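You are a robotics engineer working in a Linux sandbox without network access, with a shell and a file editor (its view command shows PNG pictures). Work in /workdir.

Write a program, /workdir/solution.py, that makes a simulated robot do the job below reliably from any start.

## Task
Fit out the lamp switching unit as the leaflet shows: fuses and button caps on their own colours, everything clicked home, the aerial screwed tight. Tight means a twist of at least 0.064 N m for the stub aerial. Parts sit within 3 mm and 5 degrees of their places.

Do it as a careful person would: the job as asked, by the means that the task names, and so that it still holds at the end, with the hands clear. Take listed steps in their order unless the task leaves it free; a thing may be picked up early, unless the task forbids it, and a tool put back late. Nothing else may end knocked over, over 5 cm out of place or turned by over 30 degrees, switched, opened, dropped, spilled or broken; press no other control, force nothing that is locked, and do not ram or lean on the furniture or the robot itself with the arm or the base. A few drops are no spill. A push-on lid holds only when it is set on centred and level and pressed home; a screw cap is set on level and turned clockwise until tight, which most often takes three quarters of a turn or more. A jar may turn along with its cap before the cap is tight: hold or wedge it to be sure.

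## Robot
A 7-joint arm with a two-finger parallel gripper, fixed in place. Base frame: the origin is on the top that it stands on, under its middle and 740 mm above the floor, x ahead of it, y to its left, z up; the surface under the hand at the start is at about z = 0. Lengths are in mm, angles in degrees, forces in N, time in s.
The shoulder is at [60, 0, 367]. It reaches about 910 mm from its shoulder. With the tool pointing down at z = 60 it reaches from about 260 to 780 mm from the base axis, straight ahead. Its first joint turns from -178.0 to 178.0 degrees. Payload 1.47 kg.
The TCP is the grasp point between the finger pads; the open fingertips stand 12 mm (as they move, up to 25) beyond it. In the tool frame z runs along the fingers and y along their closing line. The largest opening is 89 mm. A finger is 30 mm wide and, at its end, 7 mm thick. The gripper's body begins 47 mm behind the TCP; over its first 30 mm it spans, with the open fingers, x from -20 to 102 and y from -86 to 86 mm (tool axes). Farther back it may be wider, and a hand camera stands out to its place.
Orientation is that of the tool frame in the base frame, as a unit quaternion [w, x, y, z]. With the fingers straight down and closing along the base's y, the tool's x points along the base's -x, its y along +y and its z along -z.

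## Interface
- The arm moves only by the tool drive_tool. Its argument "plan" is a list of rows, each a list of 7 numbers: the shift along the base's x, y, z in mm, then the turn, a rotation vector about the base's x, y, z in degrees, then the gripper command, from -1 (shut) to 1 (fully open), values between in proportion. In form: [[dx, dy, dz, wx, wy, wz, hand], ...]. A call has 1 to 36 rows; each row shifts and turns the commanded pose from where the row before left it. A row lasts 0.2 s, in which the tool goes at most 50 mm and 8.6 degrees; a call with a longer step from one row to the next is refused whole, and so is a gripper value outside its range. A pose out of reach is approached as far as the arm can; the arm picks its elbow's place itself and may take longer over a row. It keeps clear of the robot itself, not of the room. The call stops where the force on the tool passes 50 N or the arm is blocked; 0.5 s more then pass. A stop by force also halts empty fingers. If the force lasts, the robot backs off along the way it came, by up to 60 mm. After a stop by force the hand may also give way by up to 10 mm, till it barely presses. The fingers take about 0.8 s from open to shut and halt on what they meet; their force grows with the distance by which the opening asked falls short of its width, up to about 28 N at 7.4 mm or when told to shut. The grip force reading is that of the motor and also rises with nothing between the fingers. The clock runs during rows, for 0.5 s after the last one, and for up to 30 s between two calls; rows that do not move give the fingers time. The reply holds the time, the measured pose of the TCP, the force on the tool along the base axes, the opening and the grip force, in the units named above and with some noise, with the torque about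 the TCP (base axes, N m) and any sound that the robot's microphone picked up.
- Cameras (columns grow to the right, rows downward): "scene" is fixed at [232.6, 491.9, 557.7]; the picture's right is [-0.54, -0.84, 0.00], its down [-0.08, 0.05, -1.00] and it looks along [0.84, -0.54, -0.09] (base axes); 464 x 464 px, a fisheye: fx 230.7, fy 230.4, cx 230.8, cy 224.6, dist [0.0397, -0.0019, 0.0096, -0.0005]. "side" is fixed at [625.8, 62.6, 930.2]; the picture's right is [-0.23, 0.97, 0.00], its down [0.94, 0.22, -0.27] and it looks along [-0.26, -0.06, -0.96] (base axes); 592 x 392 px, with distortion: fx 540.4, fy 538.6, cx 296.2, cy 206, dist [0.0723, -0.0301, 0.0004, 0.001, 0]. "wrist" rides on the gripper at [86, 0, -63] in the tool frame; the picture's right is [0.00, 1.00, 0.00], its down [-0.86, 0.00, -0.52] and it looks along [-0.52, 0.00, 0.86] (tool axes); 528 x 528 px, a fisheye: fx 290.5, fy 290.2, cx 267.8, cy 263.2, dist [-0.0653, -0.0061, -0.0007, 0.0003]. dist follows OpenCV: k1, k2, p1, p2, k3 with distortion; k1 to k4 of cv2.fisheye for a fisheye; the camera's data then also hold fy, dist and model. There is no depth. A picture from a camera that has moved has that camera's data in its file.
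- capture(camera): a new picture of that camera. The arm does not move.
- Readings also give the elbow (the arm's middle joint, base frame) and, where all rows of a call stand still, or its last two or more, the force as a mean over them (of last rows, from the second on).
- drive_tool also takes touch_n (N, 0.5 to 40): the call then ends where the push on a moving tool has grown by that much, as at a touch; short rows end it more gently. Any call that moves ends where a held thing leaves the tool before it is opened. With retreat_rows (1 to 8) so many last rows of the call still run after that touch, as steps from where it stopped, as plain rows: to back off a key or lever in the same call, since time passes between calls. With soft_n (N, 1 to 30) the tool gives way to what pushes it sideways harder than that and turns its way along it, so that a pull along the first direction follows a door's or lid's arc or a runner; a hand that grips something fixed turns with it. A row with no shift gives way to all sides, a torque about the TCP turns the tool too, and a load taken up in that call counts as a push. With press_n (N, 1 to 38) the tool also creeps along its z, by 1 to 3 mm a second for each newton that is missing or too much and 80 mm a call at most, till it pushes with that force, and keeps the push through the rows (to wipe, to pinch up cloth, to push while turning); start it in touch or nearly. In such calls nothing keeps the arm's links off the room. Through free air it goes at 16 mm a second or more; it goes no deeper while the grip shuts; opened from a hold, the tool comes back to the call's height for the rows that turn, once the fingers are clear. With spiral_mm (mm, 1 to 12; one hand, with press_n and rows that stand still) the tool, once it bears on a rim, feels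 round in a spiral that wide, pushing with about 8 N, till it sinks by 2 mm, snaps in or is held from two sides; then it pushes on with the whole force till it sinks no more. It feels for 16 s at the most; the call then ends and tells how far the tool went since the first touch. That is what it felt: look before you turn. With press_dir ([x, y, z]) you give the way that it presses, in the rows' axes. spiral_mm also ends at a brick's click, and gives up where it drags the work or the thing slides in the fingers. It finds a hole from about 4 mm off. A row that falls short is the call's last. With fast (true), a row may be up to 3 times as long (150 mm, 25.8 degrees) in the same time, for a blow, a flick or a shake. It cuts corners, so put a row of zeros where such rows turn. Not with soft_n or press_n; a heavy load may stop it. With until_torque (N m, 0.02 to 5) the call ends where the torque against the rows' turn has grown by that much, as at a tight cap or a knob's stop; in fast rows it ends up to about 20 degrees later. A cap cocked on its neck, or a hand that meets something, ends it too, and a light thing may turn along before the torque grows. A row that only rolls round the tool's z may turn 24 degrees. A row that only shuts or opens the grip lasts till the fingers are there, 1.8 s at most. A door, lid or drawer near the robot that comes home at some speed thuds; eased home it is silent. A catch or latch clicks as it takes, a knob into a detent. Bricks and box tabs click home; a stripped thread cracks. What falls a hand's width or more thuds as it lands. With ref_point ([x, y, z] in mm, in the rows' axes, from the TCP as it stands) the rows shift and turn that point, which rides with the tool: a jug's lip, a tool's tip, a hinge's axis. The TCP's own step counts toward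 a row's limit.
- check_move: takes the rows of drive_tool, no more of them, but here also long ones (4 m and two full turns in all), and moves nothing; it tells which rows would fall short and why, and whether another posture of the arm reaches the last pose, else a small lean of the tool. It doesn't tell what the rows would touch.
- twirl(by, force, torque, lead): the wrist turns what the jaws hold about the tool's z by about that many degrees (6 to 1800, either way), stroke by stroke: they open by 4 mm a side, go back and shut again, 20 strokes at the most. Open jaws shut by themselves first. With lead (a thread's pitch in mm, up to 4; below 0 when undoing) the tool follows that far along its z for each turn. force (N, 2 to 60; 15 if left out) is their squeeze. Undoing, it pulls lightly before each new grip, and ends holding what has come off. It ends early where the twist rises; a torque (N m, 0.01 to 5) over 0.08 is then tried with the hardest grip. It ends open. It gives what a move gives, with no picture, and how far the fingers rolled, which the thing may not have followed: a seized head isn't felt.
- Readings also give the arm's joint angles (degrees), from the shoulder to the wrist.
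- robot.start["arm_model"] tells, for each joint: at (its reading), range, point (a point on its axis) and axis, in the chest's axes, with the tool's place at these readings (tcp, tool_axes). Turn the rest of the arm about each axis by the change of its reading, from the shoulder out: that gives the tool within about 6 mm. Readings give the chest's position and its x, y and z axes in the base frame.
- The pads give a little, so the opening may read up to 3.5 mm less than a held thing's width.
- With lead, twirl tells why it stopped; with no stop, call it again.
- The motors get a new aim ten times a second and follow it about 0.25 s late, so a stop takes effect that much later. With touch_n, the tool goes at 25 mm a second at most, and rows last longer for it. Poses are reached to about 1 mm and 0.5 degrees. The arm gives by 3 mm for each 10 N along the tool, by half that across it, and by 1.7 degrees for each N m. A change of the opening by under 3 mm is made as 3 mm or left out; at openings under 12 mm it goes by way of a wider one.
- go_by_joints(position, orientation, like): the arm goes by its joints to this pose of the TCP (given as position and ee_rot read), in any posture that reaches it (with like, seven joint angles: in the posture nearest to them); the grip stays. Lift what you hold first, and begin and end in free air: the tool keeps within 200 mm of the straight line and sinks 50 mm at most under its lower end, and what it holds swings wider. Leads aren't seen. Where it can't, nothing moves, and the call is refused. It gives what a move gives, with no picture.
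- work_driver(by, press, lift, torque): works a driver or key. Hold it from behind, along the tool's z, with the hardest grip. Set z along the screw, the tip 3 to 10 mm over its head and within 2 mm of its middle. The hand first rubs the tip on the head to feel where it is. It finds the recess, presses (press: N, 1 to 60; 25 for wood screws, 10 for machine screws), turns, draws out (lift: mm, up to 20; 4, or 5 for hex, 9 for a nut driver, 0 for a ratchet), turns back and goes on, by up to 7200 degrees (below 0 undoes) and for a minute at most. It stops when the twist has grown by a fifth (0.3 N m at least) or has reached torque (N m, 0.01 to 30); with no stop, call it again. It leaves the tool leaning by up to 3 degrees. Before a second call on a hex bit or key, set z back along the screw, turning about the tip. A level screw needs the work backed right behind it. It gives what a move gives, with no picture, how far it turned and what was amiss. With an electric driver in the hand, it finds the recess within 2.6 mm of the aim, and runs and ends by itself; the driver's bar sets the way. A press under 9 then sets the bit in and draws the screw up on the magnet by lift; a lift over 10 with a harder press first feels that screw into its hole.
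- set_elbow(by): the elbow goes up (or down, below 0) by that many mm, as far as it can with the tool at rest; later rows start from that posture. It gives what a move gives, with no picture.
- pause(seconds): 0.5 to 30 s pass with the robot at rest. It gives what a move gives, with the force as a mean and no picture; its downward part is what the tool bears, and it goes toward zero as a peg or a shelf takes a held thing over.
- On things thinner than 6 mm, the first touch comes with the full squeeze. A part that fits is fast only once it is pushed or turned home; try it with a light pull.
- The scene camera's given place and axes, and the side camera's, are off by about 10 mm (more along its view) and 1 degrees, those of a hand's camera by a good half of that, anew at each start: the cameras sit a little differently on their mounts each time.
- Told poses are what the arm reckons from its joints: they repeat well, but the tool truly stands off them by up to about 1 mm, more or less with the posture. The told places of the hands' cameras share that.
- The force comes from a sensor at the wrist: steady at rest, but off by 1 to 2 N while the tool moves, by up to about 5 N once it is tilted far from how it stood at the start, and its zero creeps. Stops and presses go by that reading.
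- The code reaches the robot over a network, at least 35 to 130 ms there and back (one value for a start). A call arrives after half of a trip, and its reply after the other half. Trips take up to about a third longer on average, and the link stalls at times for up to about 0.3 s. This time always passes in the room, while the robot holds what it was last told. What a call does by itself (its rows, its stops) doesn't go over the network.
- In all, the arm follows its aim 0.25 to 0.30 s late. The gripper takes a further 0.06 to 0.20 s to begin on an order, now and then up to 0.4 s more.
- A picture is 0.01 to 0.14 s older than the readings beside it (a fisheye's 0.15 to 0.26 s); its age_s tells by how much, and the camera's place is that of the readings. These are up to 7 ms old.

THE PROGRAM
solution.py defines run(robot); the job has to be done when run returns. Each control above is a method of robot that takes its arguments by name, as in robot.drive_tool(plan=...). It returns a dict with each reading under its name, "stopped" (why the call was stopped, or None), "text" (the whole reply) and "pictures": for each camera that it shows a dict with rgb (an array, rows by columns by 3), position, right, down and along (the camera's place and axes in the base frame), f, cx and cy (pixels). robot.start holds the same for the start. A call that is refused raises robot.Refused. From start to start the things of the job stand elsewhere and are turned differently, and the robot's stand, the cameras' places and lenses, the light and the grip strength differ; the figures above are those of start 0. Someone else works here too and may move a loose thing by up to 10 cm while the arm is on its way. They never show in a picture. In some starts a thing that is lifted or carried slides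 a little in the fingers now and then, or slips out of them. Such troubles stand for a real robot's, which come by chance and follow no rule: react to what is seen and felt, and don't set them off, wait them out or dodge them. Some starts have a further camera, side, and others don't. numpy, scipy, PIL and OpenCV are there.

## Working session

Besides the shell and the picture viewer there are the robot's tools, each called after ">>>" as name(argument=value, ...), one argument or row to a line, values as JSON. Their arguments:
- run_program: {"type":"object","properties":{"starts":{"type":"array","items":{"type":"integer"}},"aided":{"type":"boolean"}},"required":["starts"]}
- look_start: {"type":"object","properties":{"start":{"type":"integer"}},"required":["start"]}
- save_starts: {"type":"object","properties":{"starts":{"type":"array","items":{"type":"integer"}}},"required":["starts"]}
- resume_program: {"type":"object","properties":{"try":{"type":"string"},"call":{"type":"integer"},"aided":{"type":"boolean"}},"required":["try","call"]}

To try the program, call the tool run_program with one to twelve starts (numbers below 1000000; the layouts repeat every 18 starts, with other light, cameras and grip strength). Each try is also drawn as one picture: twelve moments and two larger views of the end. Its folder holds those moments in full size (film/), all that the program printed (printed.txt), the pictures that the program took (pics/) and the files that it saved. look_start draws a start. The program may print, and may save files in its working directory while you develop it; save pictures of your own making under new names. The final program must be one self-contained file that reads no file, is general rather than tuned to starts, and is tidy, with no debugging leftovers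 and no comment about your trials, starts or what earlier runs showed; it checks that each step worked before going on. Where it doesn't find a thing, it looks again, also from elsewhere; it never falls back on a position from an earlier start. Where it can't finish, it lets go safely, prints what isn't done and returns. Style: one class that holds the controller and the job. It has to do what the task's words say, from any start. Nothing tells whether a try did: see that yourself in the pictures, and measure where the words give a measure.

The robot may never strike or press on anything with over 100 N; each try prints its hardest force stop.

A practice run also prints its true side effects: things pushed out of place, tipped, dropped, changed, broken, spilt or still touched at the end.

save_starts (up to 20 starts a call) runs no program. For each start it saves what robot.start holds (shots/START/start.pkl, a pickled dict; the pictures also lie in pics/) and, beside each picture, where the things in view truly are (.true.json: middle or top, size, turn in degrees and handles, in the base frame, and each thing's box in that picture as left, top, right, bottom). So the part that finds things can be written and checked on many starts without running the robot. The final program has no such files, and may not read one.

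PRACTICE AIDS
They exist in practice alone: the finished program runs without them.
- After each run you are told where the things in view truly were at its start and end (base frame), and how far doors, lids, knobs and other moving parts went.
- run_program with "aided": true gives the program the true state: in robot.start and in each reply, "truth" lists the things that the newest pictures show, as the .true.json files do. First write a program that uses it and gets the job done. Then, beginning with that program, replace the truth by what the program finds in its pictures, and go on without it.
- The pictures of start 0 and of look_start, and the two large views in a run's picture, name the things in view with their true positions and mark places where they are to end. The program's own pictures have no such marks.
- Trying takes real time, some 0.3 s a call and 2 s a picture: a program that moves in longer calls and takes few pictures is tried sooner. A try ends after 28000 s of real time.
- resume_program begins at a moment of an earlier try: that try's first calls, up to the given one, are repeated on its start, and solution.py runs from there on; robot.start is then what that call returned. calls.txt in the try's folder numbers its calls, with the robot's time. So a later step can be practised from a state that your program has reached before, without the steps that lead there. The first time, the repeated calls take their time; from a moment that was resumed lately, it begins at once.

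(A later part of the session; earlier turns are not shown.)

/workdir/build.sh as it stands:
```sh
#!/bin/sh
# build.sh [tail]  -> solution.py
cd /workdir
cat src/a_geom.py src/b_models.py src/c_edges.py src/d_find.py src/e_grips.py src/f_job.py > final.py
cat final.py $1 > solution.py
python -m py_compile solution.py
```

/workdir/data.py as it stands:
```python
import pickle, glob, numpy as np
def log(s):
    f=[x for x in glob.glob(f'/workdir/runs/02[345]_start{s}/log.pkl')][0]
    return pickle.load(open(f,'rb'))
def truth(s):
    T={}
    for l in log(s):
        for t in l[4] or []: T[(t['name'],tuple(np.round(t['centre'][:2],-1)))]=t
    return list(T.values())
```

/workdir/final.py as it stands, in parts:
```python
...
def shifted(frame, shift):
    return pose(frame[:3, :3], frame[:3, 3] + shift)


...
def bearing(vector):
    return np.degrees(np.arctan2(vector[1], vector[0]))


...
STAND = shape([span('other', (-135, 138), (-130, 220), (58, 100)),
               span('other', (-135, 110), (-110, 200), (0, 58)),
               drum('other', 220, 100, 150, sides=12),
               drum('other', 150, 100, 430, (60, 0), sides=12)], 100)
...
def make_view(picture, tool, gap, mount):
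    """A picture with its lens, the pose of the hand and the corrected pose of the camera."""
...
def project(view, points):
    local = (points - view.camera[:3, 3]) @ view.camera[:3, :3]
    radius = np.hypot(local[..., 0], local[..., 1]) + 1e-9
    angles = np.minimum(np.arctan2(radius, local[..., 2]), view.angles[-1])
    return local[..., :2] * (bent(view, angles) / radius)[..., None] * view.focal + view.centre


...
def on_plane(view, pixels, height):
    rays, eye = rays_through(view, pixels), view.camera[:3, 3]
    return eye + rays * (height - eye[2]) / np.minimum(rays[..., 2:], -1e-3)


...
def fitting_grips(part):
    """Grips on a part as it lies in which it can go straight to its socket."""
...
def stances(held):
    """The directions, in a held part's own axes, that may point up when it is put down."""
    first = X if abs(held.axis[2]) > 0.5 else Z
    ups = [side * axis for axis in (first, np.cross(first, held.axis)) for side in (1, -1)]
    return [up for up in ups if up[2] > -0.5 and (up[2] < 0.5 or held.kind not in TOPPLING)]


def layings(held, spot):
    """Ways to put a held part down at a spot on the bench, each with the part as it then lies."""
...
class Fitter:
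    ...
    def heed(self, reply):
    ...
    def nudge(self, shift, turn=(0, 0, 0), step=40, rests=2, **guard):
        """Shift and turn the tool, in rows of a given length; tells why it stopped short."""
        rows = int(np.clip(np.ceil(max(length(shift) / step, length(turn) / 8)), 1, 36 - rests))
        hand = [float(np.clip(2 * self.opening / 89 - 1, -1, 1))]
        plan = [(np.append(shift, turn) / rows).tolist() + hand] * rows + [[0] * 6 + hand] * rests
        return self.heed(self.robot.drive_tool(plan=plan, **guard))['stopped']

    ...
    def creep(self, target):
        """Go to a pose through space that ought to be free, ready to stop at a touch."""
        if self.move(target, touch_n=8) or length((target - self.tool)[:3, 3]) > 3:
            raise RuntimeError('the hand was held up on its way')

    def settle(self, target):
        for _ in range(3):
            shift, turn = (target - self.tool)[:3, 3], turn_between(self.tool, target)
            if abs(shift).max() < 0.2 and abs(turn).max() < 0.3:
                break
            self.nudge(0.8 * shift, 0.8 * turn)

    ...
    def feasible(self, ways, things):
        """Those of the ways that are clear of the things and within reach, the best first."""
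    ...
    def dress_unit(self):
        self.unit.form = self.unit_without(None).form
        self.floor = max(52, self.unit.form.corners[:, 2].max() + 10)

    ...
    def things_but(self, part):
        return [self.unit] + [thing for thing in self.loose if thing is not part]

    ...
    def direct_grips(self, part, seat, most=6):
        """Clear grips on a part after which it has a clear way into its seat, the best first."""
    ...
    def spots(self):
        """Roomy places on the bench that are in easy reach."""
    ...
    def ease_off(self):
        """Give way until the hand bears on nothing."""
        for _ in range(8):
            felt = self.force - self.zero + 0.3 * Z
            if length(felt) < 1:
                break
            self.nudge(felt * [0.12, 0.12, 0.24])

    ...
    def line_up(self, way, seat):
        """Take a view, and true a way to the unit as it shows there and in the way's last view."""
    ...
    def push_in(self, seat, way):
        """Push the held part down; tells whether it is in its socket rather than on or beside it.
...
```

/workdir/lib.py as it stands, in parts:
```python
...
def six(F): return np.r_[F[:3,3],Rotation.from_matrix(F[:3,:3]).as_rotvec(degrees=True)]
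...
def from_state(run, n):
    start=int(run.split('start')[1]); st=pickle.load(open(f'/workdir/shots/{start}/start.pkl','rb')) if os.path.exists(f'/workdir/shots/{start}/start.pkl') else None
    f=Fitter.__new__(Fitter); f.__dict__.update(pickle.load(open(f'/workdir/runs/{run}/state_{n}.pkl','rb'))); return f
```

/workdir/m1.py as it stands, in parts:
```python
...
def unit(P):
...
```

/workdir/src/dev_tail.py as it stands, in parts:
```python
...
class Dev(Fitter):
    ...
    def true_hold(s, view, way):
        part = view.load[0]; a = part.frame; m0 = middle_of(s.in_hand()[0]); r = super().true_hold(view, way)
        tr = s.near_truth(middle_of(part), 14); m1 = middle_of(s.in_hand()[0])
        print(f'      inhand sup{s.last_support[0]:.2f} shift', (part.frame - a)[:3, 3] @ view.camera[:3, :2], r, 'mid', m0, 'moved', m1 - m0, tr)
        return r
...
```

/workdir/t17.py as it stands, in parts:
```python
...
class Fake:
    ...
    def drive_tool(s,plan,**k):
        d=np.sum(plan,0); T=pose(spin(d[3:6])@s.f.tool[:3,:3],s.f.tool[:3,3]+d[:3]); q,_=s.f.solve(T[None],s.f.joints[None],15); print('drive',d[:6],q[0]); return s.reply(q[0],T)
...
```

View /workdir/tmp/v.png

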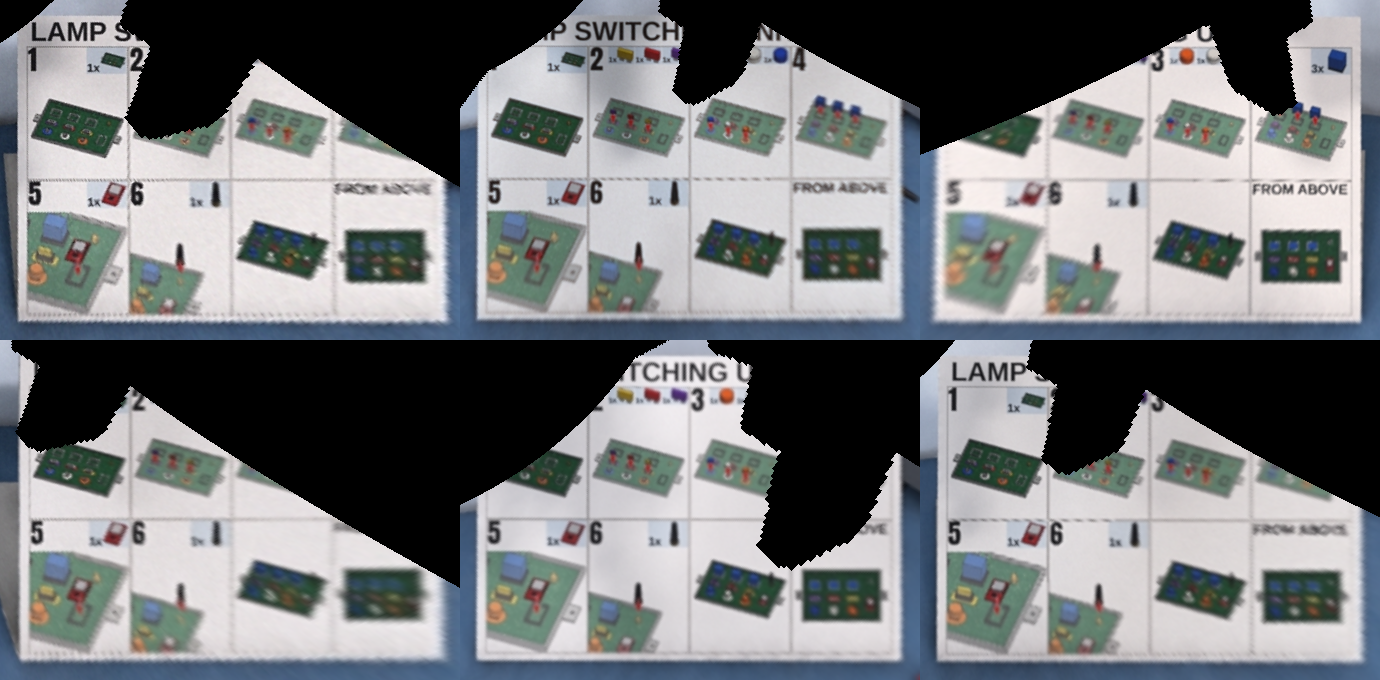

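```bash
cd /workdir; ls runs/032_start16/state_10[4-9]*.pkl runs/032_start6/state_7[0-3]*.pkl; cat > t24.py <<'E'
from lib import *
import time
f=from_state('032_start16',1052) if 0 else None
def st(run,lo):
    ns=sorted(int(x.split('_')[-1][:-4]) for x in glob.glob(f'runs/{run}/state_*.pkl')); return from_state(run,[n for n in ns if n>=lo][0])
def ang(T): return f'{T[:3,3].round()} h{bearing(np.cross(T[:3,1],-Z)):.0f} t{np.degrees(np.arctan2(T[2,0],-T[2,2])):.0f}'
f=st('032_start16',1075); seat=f.seats[10]; print('held',f.held.kind,f.held.chances, f.limits)
for spot in f.spots():
    t=time.time(); L=layings(f.held,spot); W=list(f.feasible(L,f.things_but(None))); out=[]
    for w in W:
        G=fitting_grips(w.part); F=list(f.feasible(G,f.things_but(None))); D=f.direct_grips(w.part,seat,2)
        out.append(f'h{bearing(w.part.frame[:3,2]):.0f}:{len(G)}/{len(F)}/{len(D)}:{w.total:.1f}+{D[0].total if D else 0:.1f}')
    print(spot,len(L),len(W),' '.join(out),time.time()-t)
f=st('032_start6',720); seat=f.seats[9]; print('held',f.held and (f.held.kind,f.held.chances,f.held.axis,six(f.held.hold)), f.joints)
for spot in f.spots():
    L=layings(f.held,spot); W=list(f.feasible(L,f.things_but(None))); print(spot,len(L),len(W),[ang(w.path[-1]) for w in L[::12]],stances(f.held))
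E
OMP_NUM_THREADS=1 python t24.py
```

```text
runs/032_start16/state_1052.pkl
runs/032_start16/state_1061.pkl
runs/032_start16/state_107.pkl
runs/032_start16/state_1080.pkl
runs/032_start16/state_1088.pkl
runs/032_start6/state_705.pkl
runs/032_start6/state_726.pkl
runs/032_start6/state_729.pkl
runs/032_start6/state_731.pkl
runs/032_start6/state_733.pkl
runs/032_start6/state_735.pkl
runs/032_start6/state_737.pkl
runs/032_start6/state_739.pkl
held aerial 0 [[-175. -116. -175.   -3. -175.  -95. -175.]
 [ 175.  118.  175.  181.  175.  178.  175.]]
[ 290. -330.    0.] 12 12 h90:12/12/2:0.7+2.7 h120:12/6/2:0.8+4.8 h60:12/12/2:0.8+3.3 h150:12/6/2:0.9+5.8 h180:12/12/2:1.1+3.1 h30:12/12/2:1.1+3.6 h-150:12/12/2:1.4+3.6 h-0:12/12/2:1.5+3.6 h-120:12/12/2:1.7+3.9 h-30:12/12/2:1.8+4.1 h-90:12/12/2:2.0+4.0 h-60:12/12/2:3.2+5.1 11.59153437614441
[ 200. -370.    0.] 12 12 h90:12/0/0:0.7+0.0 h60:12/12/2:0.8+3.0 h120:12/0/0:0.8+0.0 h150:12/12/2:1.0+2.7 h30:12/12/2:1.0+3.6 h180:12/12/2:1.2+3.3 h-0:12/12/2:1.3+3.6 h-150:12/12/2:1.5+3.8 h-30:12/12/2:1.7+3.7 h-120:12/12/2:1.9+3.9 h-90:12/12/2:2.2+4.5 h-60:12/12/2:2.8+4.7 9.734251499176025
[ 370. -380.    0.] 12 12 h120:12/12/2:0.7+2.4 h90:12/12/2:0.7+2.7 h60:12/6/2:0.8+3.3 h150:12/12/2:0.9+2.4 h30:12/6/2:1.0+3.0 h180:12/12/2:1.0+3.0 h-0:12/12/2:1.1+3.3 h-150:12/12/2:1.2+3.4 h-120:12/12/2:1.3+3.3 h-30:12/0/0:1.4+0.0 h-90:12/6/2:1.5+4.6 h-60:12/0/0:2.6+0.0 9.57562255859375
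[ 280. -420.    0.] 12 12 h90:12/12/2:0.7+2.6 h60:12/12/2:0.7+3.2 h120:12/12/2:0.8+3.2 h30:12/12/2:0.9+3.1 h150:12/12/2:0.9+2.6 h-0:12/12/2:1.1+3.2 h180:12/12/2:1.1+3.2 h-150:12/12/2:1.3+3.4 h-30:12/6/2:1.3+4.4 h-120:12/12/2:1.4+3.5 h-90:12/0/0:1.7+0.0 h-60:12/0/0:2.5+0.0 8.301537275314331
held ('radio', 0, array([-1., -0., -0.]), array([  -1.69,    0.  ,   23.93, -112.34,  112.34,  -26.79])) [ -55.2   30.9    1.9  129.3   23.5   26.  -119.7]
[ 390. -230.    0.] 12 0 ['[ 406. -230.   29.] h0 t-63'] [array([0., 0., 1.]), array([ 0., -1.,  0.]), array([-0.,  1., -0.])]
[ 160. -350.    0.] 12 0 ['[ 176. -350.   29.] h0 t-63'] [array([0., 0., 1.]), array([ 0., -1.,  0.]), array([-0.,  1., -0.])]
[ 460. -290.    0.] 12 0 ['[ 476. -290.   29.] h0 t-63'] [array([0., 0., 1.]), array([ 0., -1.,  0.]), array([-0.,  1., -0.])]
[ 430. -140.    0.] 12 0 ['[ 446. -140.   29.] h0 t-63'] [array([0., 0., 1.]), array([ 0., -1.,  0.]), array([-0.,  1., -0.])]
```

```bash
cd /workdir; cat > t25.py <<'E'
from lib import *
ims=[]
for s in (9,4,13,14,5,6):
    pic=pickle.load(open(f'shots/{s}/start.pkl','rb'))['pictures']['scene']
    v=make_view(pic,np.eye(4),89,np.eye(4)); v.rgb=v.raw
    im=cv2.resize(v.rgb.astype(np.uint8),None,fx=1,fy=1)
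    for p in STAND.corners[:8]: cv2.circle(im,tuple(project(v,p).astype(int)),2,(255,255,0),-1)
    for z in range(100,900,50): cv2.circle(im,tuple(project(v,np.array([-85,165,z])).astype(int)),2,(255,0,0),-1)
    ims.append(im); print(s,pic['position'])
    if s==9: print(on_plane(v,np.array([[365.,345]]),100))
Image.fromarray(np.vstack([np.hstack(ims[:3]),np.hstack(ims[3:])])).save('tmp/v.png')
E
python t25.py
```

```text
9 [ 57.3 493.1 547.8]
[[-75.37 244.56 100.  ]]
4 [ 406.5 -642.3  547.9]
13 [ 223.5 -495.1  545.2]
14 [ 62.4 647.8 710.8]
5 [ 220.3 -507.3  545.8]
6 [ 403.5 -645.2  705.2]
```

View /workdir/tmp/v.png

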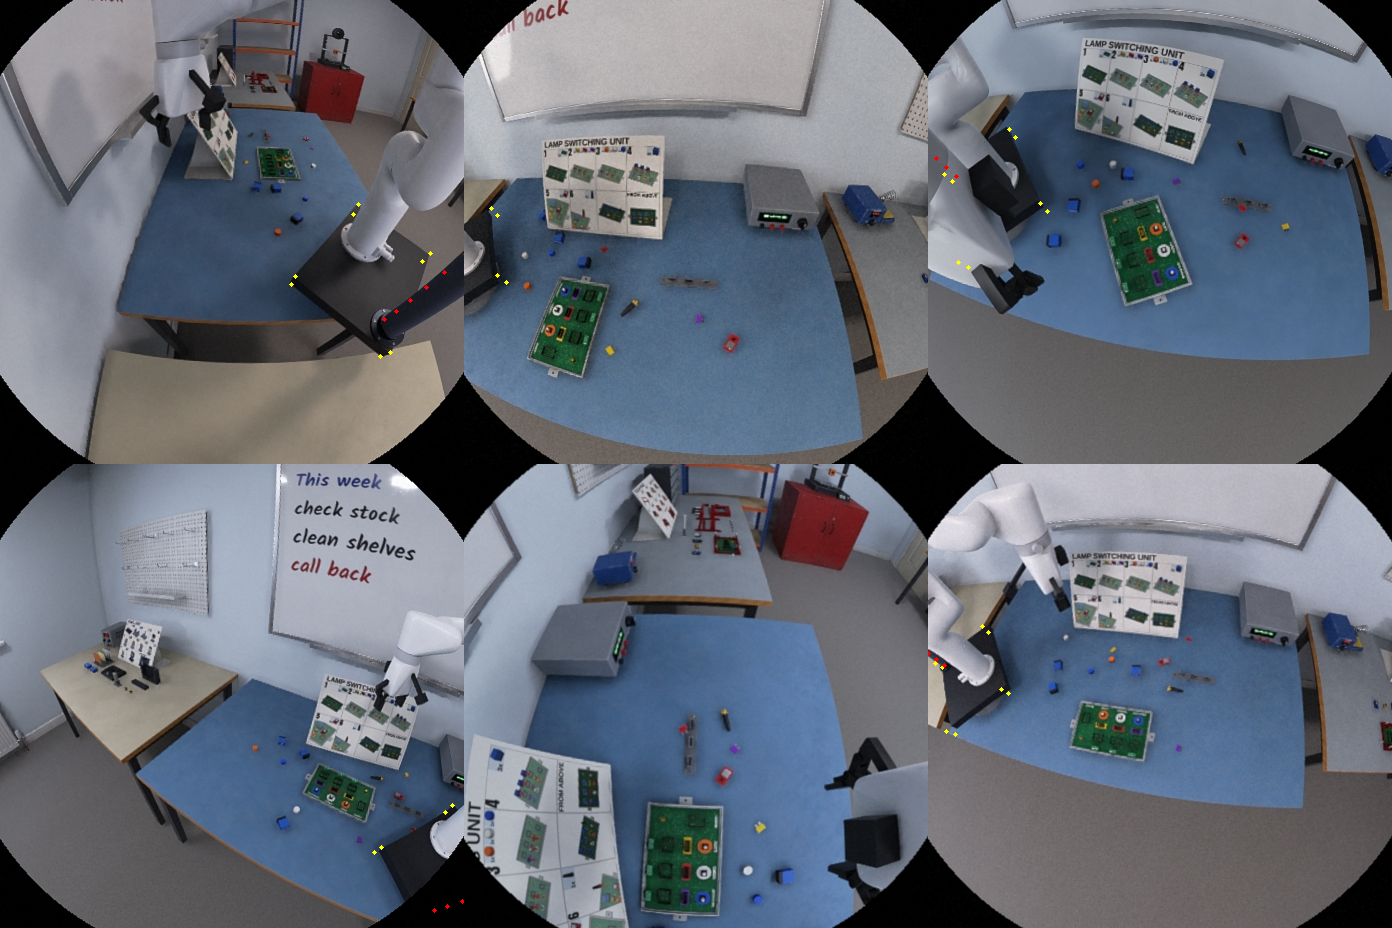

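```bash
cd /workdir; cat > src/dev_spiral.py <<'E'

ONLY=[9,4]
def _insert(s, seat, way):
    mouth = way.path[2]; ax = s.unit.frame[:3,:3]
    offs = [(0.9,0.9),(-1,-1),(2,-1),(-1,2.2),(0,0)] if seat.kind=='radio' else [(1.8,-1.5)]
    for off in offs:
        gate = shifted(mouth, 3*Z + ax@np.r_[off,0]); s.creep(gate); s.settle(gate); s.zero=s.force; t=s.robot.t
        r = s.nudge(-7*Z, step=0.6, touch_n=2)
        print('off',off,'touch',r,((s.tool-mouth)[:3,3]@ax), s.force-s.zero)
        o = s.robot.drive_tool(plan=[[0]*6+[-1]]*4, press_n=8, spiral_mm=3, press_dir=[0,0,-1]); s.heed(o)
        print('   spiral',((s.tool-mouth)[:3,3]@ax), s.force-s.zero, 't',s.robot.t-t, [l for l in o['text'].splitlines() if not l.startswith(('joint','elbow','chest','ee_','pos','time','mom','wrist','fing','grip'))])
        s.ease_off(); print('   eased',((s.tool-mouth)[:3,3]@ax))
        if off is offs[-1]: break
        s.nudge((gate-s.tool)[2,3]*Z, step=2)
        v=s.line_up(way,seat); s.true_hold(v,way); mouth=way.path[2]
    print('push',s.push_in(seat,way)); s.ease_off(); seat.rise=0.0; s.dress_unit()
Dev.insert=_insert
E
cat src/dev_tail.py src/dev_spiral.py > tmp/tail.py; ./build.sh tmp/tail.py
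```

```text
(no output)
```

>>> run_program(
  starts=[16,1],
  aided=true,
)

```text
start 16: the program ran to its end; ended at 403 s after 238 calls; force stops 0; side effects: none; picture: runs/033_start16/film.png
truly, at the start (base frame, mm): lamp switching unit middle [506.0, -272.0, 11.0], turned -45.0 degrees; relay middle [410.0, -116.0, 11.0], turned -16.0 degrees; relay middle [441.0, 44.0, 11.0], turned 44.0 degrees; relay middle [379.0, -350.0, 11.0], turned -32.0 degrees; purple fuse middle [491.0, -542.0, 3.0], turned 105.0 degrees; red fuse middle [635.0, -446.0, 3.0], turned -170.0 degrees; yellow fuse middle [490.0, -476.0, 3.0], turned -59.0 degrees; blue button cap middle [323.0, -2.0, 7.0], turned 45.0 degrees; white button cap middle [362.0, -417.0, 7.0], turned 139.0 degrees; orange button cap middle [260.0, -40.0, 7.0], turned 119.0 degrees; radio board middle [520.0, -612.0, 6.0], turned -1.0 degrees; stub aerial middle [564.0, -453.0, 6.0], turned 79.0 degrees
truly, at the end (base frame, mm): lamp switching unit middle [505.0, -264.0, 11.0], turned -44.0 degrees; relay middle [410.0, -116.0, 11.0], turned -16.0 degrees; relay middle [441.0, 44.0, 11.0], turned 44.0 degrees; relay middle [379.0, -350.0, 11.0], turned -32.0 degrees; purple fuse middle [491.0, -542.0, 3.0], turned 105.0 degrees; red fuse middle [635.0, -446.0, 3.0], turned -170.0 degrees; yellow fuse middle [490.0, -476.0, 3.0], turned -59.0 degrees; blue button cap middle [323.0, -2.0, 7.0], turned 45.0 degrees; white button cap middle [456.0, -280.0, 21.0], turned 166.0 degrees; orange button cap middle [260.0, -40.0, 7.0], turned 119.0 degrees; radio board middle [551.0, -343.0, 14.0], turned -44.0 degrees; stub aerial middle [564.0, -453.0, 6.0], turned 79.0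 degrees; leaflet middle [692.0, -132.0, 133.0], turned -44.0 degrees
99999999999989 ['mean force: [-2.62, -1.43, 6.79]', 'the tool went since the first touch: [-0.1, -0.4, -5.4]', 'stopped in row 4: it sank and bears again, or is held from two sides; the commanded pose is now the measured one']
   eased [-0.5  1.2 -7.2]
      pic26 unit True sup0.45 agree0.39 [ 0.1  0.7 -0.8] 0.09
      inhand sup0.54 shift [0.3 0.2] True mid [ 550.5 -345.4   23.6] moved [-0.1  0.1 -0. ] [('radio board', [552.0, -346.0, 26.0], -44.0, 5)]
off (0, 0) touch stopped in row 11: the force on the tool changed by as much as was asked; the commanded pose now lies on the row's line, as far along as the tool got [ 0.2 -0.6 -1.7] [0.1 0.6 0.2]
   spiral [-4.2  2.3 -6.3] [-9.2 -2.5  9.6] t 20.100000000000023 ['mean force: [-0.85, -1.57, 7.33]', 'the tool went since the first touch: [-1.7, 4.7, -3.6]']
   eased [-4.   2.4 -6.2]
      push 0.2:3.3 0.2:5.3 0.3:6.2 0.3:5.9 0.3:8.0 0.3:10.0 0.3:11.6 0.3:12.5 0.3:14.5 0.3:15.5 0.4:17.1 0.4:19.3 0.4:19.9 0.4:22.1 side [-0.1 -0.1] F [-6.  -1.2]
push True
      pic27 unit True sup0.86 agree0.53 [-3.5  1.4 -0.1] 0.51
#204 t359/475 gauge pic27 red radio rise 0.7 fast False ['0.91*0.75', '0.91*0.76', '0.93*0.75', '0.93*0.75'] [('radio board', [551.0, -343.0, 15.0], -43.0, 0)]
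#204 t359/475 PRESS red radio
      pic28 unit True sup0.74 agree0.57 [0.7 0.7 0.7] -0.04
#208 t365/481 gauge pic28 red radio rise 1.1 fast False ['0.86*0.79', '0.85*0.79', '0.86*0.79', '0.84*0.79'] [('radio board', [551.0, -343.0, 15.0], -43.0, 0)]
   #228 drive_tool heard: snap
      push 1.5:-0.4 3.3:0.1 4.4:0.0 5.7:0.2 6.8:2.0 6.9:2.8 7.0:4.7 7.0:5.7 7.1:7.6 7.2:9.1 7.3:11.6 7.3:12.6 7.6:14.2 7.6:16.1 7.7:17.1 7.7:17.7 8.6:18.3 8.6:20.3 8.7:20.5 8.7:22.7 8.7:22.6 8.7:23.1 8.7:23.4 8.7:25.1 side [-0.1  0. ] F [-5.8 -1.6]
      pic29 unit True sup0.68 agree0.55 [ 0.1  0.1 -0.3] 0.07
#237 t401/522 gauge pic29 red radio rise 0.1 fast False ['0.85*0.80', '0.78*0.79', '0.78*0.79', '0.77*0.79'] [('radio board', [551.0, -343.0, 14.0], -44.0, 0)]
Not done: the purple fuse is not fitted
Not done: the red fuse is not fitted
Not done: the yellow fuse is not fitted
Not done: the blue cap is not fitted
Not done: the orange cap is not fitted
Not done: the blue relay is not fitted
Not done: the blue relay is not fitted
Not done: the blue relay is not fitted
Not done: the brass aerial is not fitted
#238 t403/524 END [('f', None), ('f', None), ('f', None), ('c', None), ('c', 0.1), ('c', None), ('r', None), ('r', None), ('r', None), ('r', 0.1), ('a', None)]

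start 1: the program ran to its end; ended at 597 s after 350 calls; force stops 0; side effects: none; picture: runs/033_start1/film.png
truly, at the start (base frame, mm): lamp switching unit middle [550.0, 65.0, 11.0], turned 0.0 degrees; relay middle [344.0, 25.0, 11.0], turned -98.0 degrees; relay middle [346.0, 93.0, 11.0], turned 166.0 degrees; relay middle [260.0, -65.0, 11.0], turned -159.0 degrees; purple fuse middle [771.0, -35.0, 3.0], turned -155.0 degrees; red fuse middle [570.0, 171.0, 3.0], turned -91.0 degrees; yellow fuse middle [783.0, -222.0, 3.0], turned -170.0 degrees; blue button cap middle [515.0, -82.0, 7.0], turned -30.0 degrees; white button cap middle [690.0, -46.0, 7.0], turned 143.0 degrees; orange button cap middle [425.0, -140.0, 7.0], turned 115.0 degrees; radio board middle [748.0, 165.0, 6.0], turned 5.0 degrees; stub aerial middle [847.0, 147.0, 6.0], turned -172.0 degrees
truly, at the end (base frame, mm): lamp switching unit middle [531.0, 67.0, 11.0], turned 0.0 degrees; relay middle [344.0, 25.0, 11.0], turned -98.0 degrees; relay middle [346.0, 93.0, 11.0], turned 166.0 degrees; relay middle [260.0, -65.0, 11.0], turned -159.0 degrees; purple fuse middle [771.0, -35.0, 3.0], turned -155.0 degrees; red fuse middle [570.0, 171.0, 3.0], turned -91.0 degrees; yellow fuse middle [783.0, -222.0, 3.0], turned -170.0 degrees; blue button cap middle [515.0, -82.0, 7.0], turned -30.0 degrees; white button cap middle [507.0, 22.0, 21.0], turned 154.0 degrees; orange button cap middle [425.0, -140.0, 7.0], turned 115.0 degrees; radio board middle [619.0, 43.0, 14.0], turned -1.0 degrees; stub aerial middle [847.0, 147.0, 6.0], turned -172.0 degrees; leaflet middle [539.0, 340.0, 133.0], turned -10.0 degrees
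('radio board', [624.0, 40.0, 21.0], 0.0, 1)]
off (2, -1) touch stopped in row 5: the force on the tool changed by as much as was asked; the commanded pose now lies on the row's line, as far along as the tool got [ 2.3 -1.1  1.6] [-0.1  0.   0.4]
   spiral [-1.2  0.4 -2.2] [-4.4 -2.6  9.4] t 18.80000000000001 ['mean force: [-0.2, -1.62, 7.61]', 'the tool went since the first touch: [-3.6, 1.2, -3.8]']
   eased [-1.5  0.5 -1.4]
      pic47 unit True sup0.52 agree0.21 [ 0.  -0.  -0.4] -0.04
      inhand sup0.57 shift [0.4 0.2] True mid [623.3  41.8  22.8] moved [-0.2  0.   0. ] [('radio board', [621.0, 41.0, 21.0], 0.0, 1)]
off (-1, 2.2) touch stopped in row 4: the force on the tool changed by as much as was asked; the commanded pose now lies on the row's line, as far along as the tool got [-0.5  2.6  3.3] [ 0.3  0.  -2.1]
   spiral [-0.7 -2.6  3.3] [ 1.7 -2.   4. ] t 7.699999999999932 ['mean force: [-3.27, -0.7, 7.6]', 'the tool went since the first touch: [-0.8, -5.6, -0.1]']
   eased [-2.3 -1.2  2.4]
      pic48 unit True sup0.66 agree0.38 [-3.4  0.2  0. ] 0.03
      inhand sup0.57 shift [0.3 0.3] True mid [622.5  39.6  21.8] moved [-0.2  0.   0. ] [('radio board', [620.0, 39.0, 20.0], 0.0, 1)]
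off (0, 0) touch stopped in row 5: the force on the tool changed by as much as was asked; the commanded pose now lies on the row's line, as far along as the tool got [ 0.4 -0.3  2.7] [ 0.1 -0.1  0.5]
   spiral [-0.2  2.1 -2.1] [-1.1 -1.8  8.8] t 18.700000000000045 ['mean force: [0.03, -1.98, 7.52]', 'the tool went since the first touch: [-0.8, 2.4, -4.8]']
   eased [ 0.   2.1 -1.8]
   #338 drive_tool heard: snap
      push 0.1:2.3 0.2:4.3 0.3:5.6 0.3:7.7 0.3:9.7 0.4:11.1 0.4:13.0 0.5:14.2 0.5:16.3 1.4:16.1 side [-0.1 -0.2] F [-4.9 -1. ]
push True
      pic49 unit True sup0.76 agree0.54 [-2.2  2.1  0.1] 0.49
#349 t595/736 gauge pic49 red radio rise -0.1 fast True ['0.83*0.77', '0.82*0.77', '0.83*0.77', '0.83*0.77'] [('radio board', [619.0, 43.0, 14.0], -1.0, 0)]
Not done: the purple fuse is not fitted
Not done: the red fuse is not fitted
Not done: the yellow fuse is not fitted
Not done: the blue cap is not fitted
Not done: the orange cap is not fitted
Not done: the blue relay is not fitted
Not done: the blue relay is not fitted
Not done: the blue relay is not fitted
Not done: the brass aerial is not fitted
#350 t597/737 END [('f', None), ('f', None), ('f', None), ('c', None), ('c', -0.2), ('c', None), ('r', None), ('r', None), ('r', None), ('r', -0.1), ('a', None)]
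```

```bash
cd /workdir; ls; wc -l src/*; cat build.sh
```

```text
__pycache__
build.sh
data.py
final.py
fitlib.py
geo.py
kin.py
lg.sh
lib.py
m1.py
m2.py
m3.py
m4.py
pics
runs
shots
show.py
solution.py
src
start0
t1.py
t10.py
t11.py
t12.py
t13.py
t14.py
t15.py
t16.py
t17.py
t18.py
t19.py
t2.py
t20.py
t21.py
t22.py
t23.py
t24.py
t25.py
t3.py
t4.py
t5.py
t6.py
t7.py
t8.py
t9.py
tmp
tools.py
x1.py
xlib.py
xlib2.py
   194 src/a_geom.py
   136 src/b_models.py
   182 src/c_edges.py
   284 src/d_find.py
   163 src/dev_arm.py
    39 src/dev_gather.py
    39 src/dev_hops.py
    30 src/dev_hops2.py
    17 src/dev_spiral.py
   117 src/dev_tail.py
   161 src/e_grips.py
   864 src/f_job.py
  2226 total
#!/bin/sh
# build.sh [tail]  -> solution.py
cd /workdir
cat src/a_geom.py src/b_models.py src/c_edges.py src/d_find.py src/e_grips.py src/f_job.py > final.py
cat final.py $1 > solution.py
python -m py_compile solution.py
```

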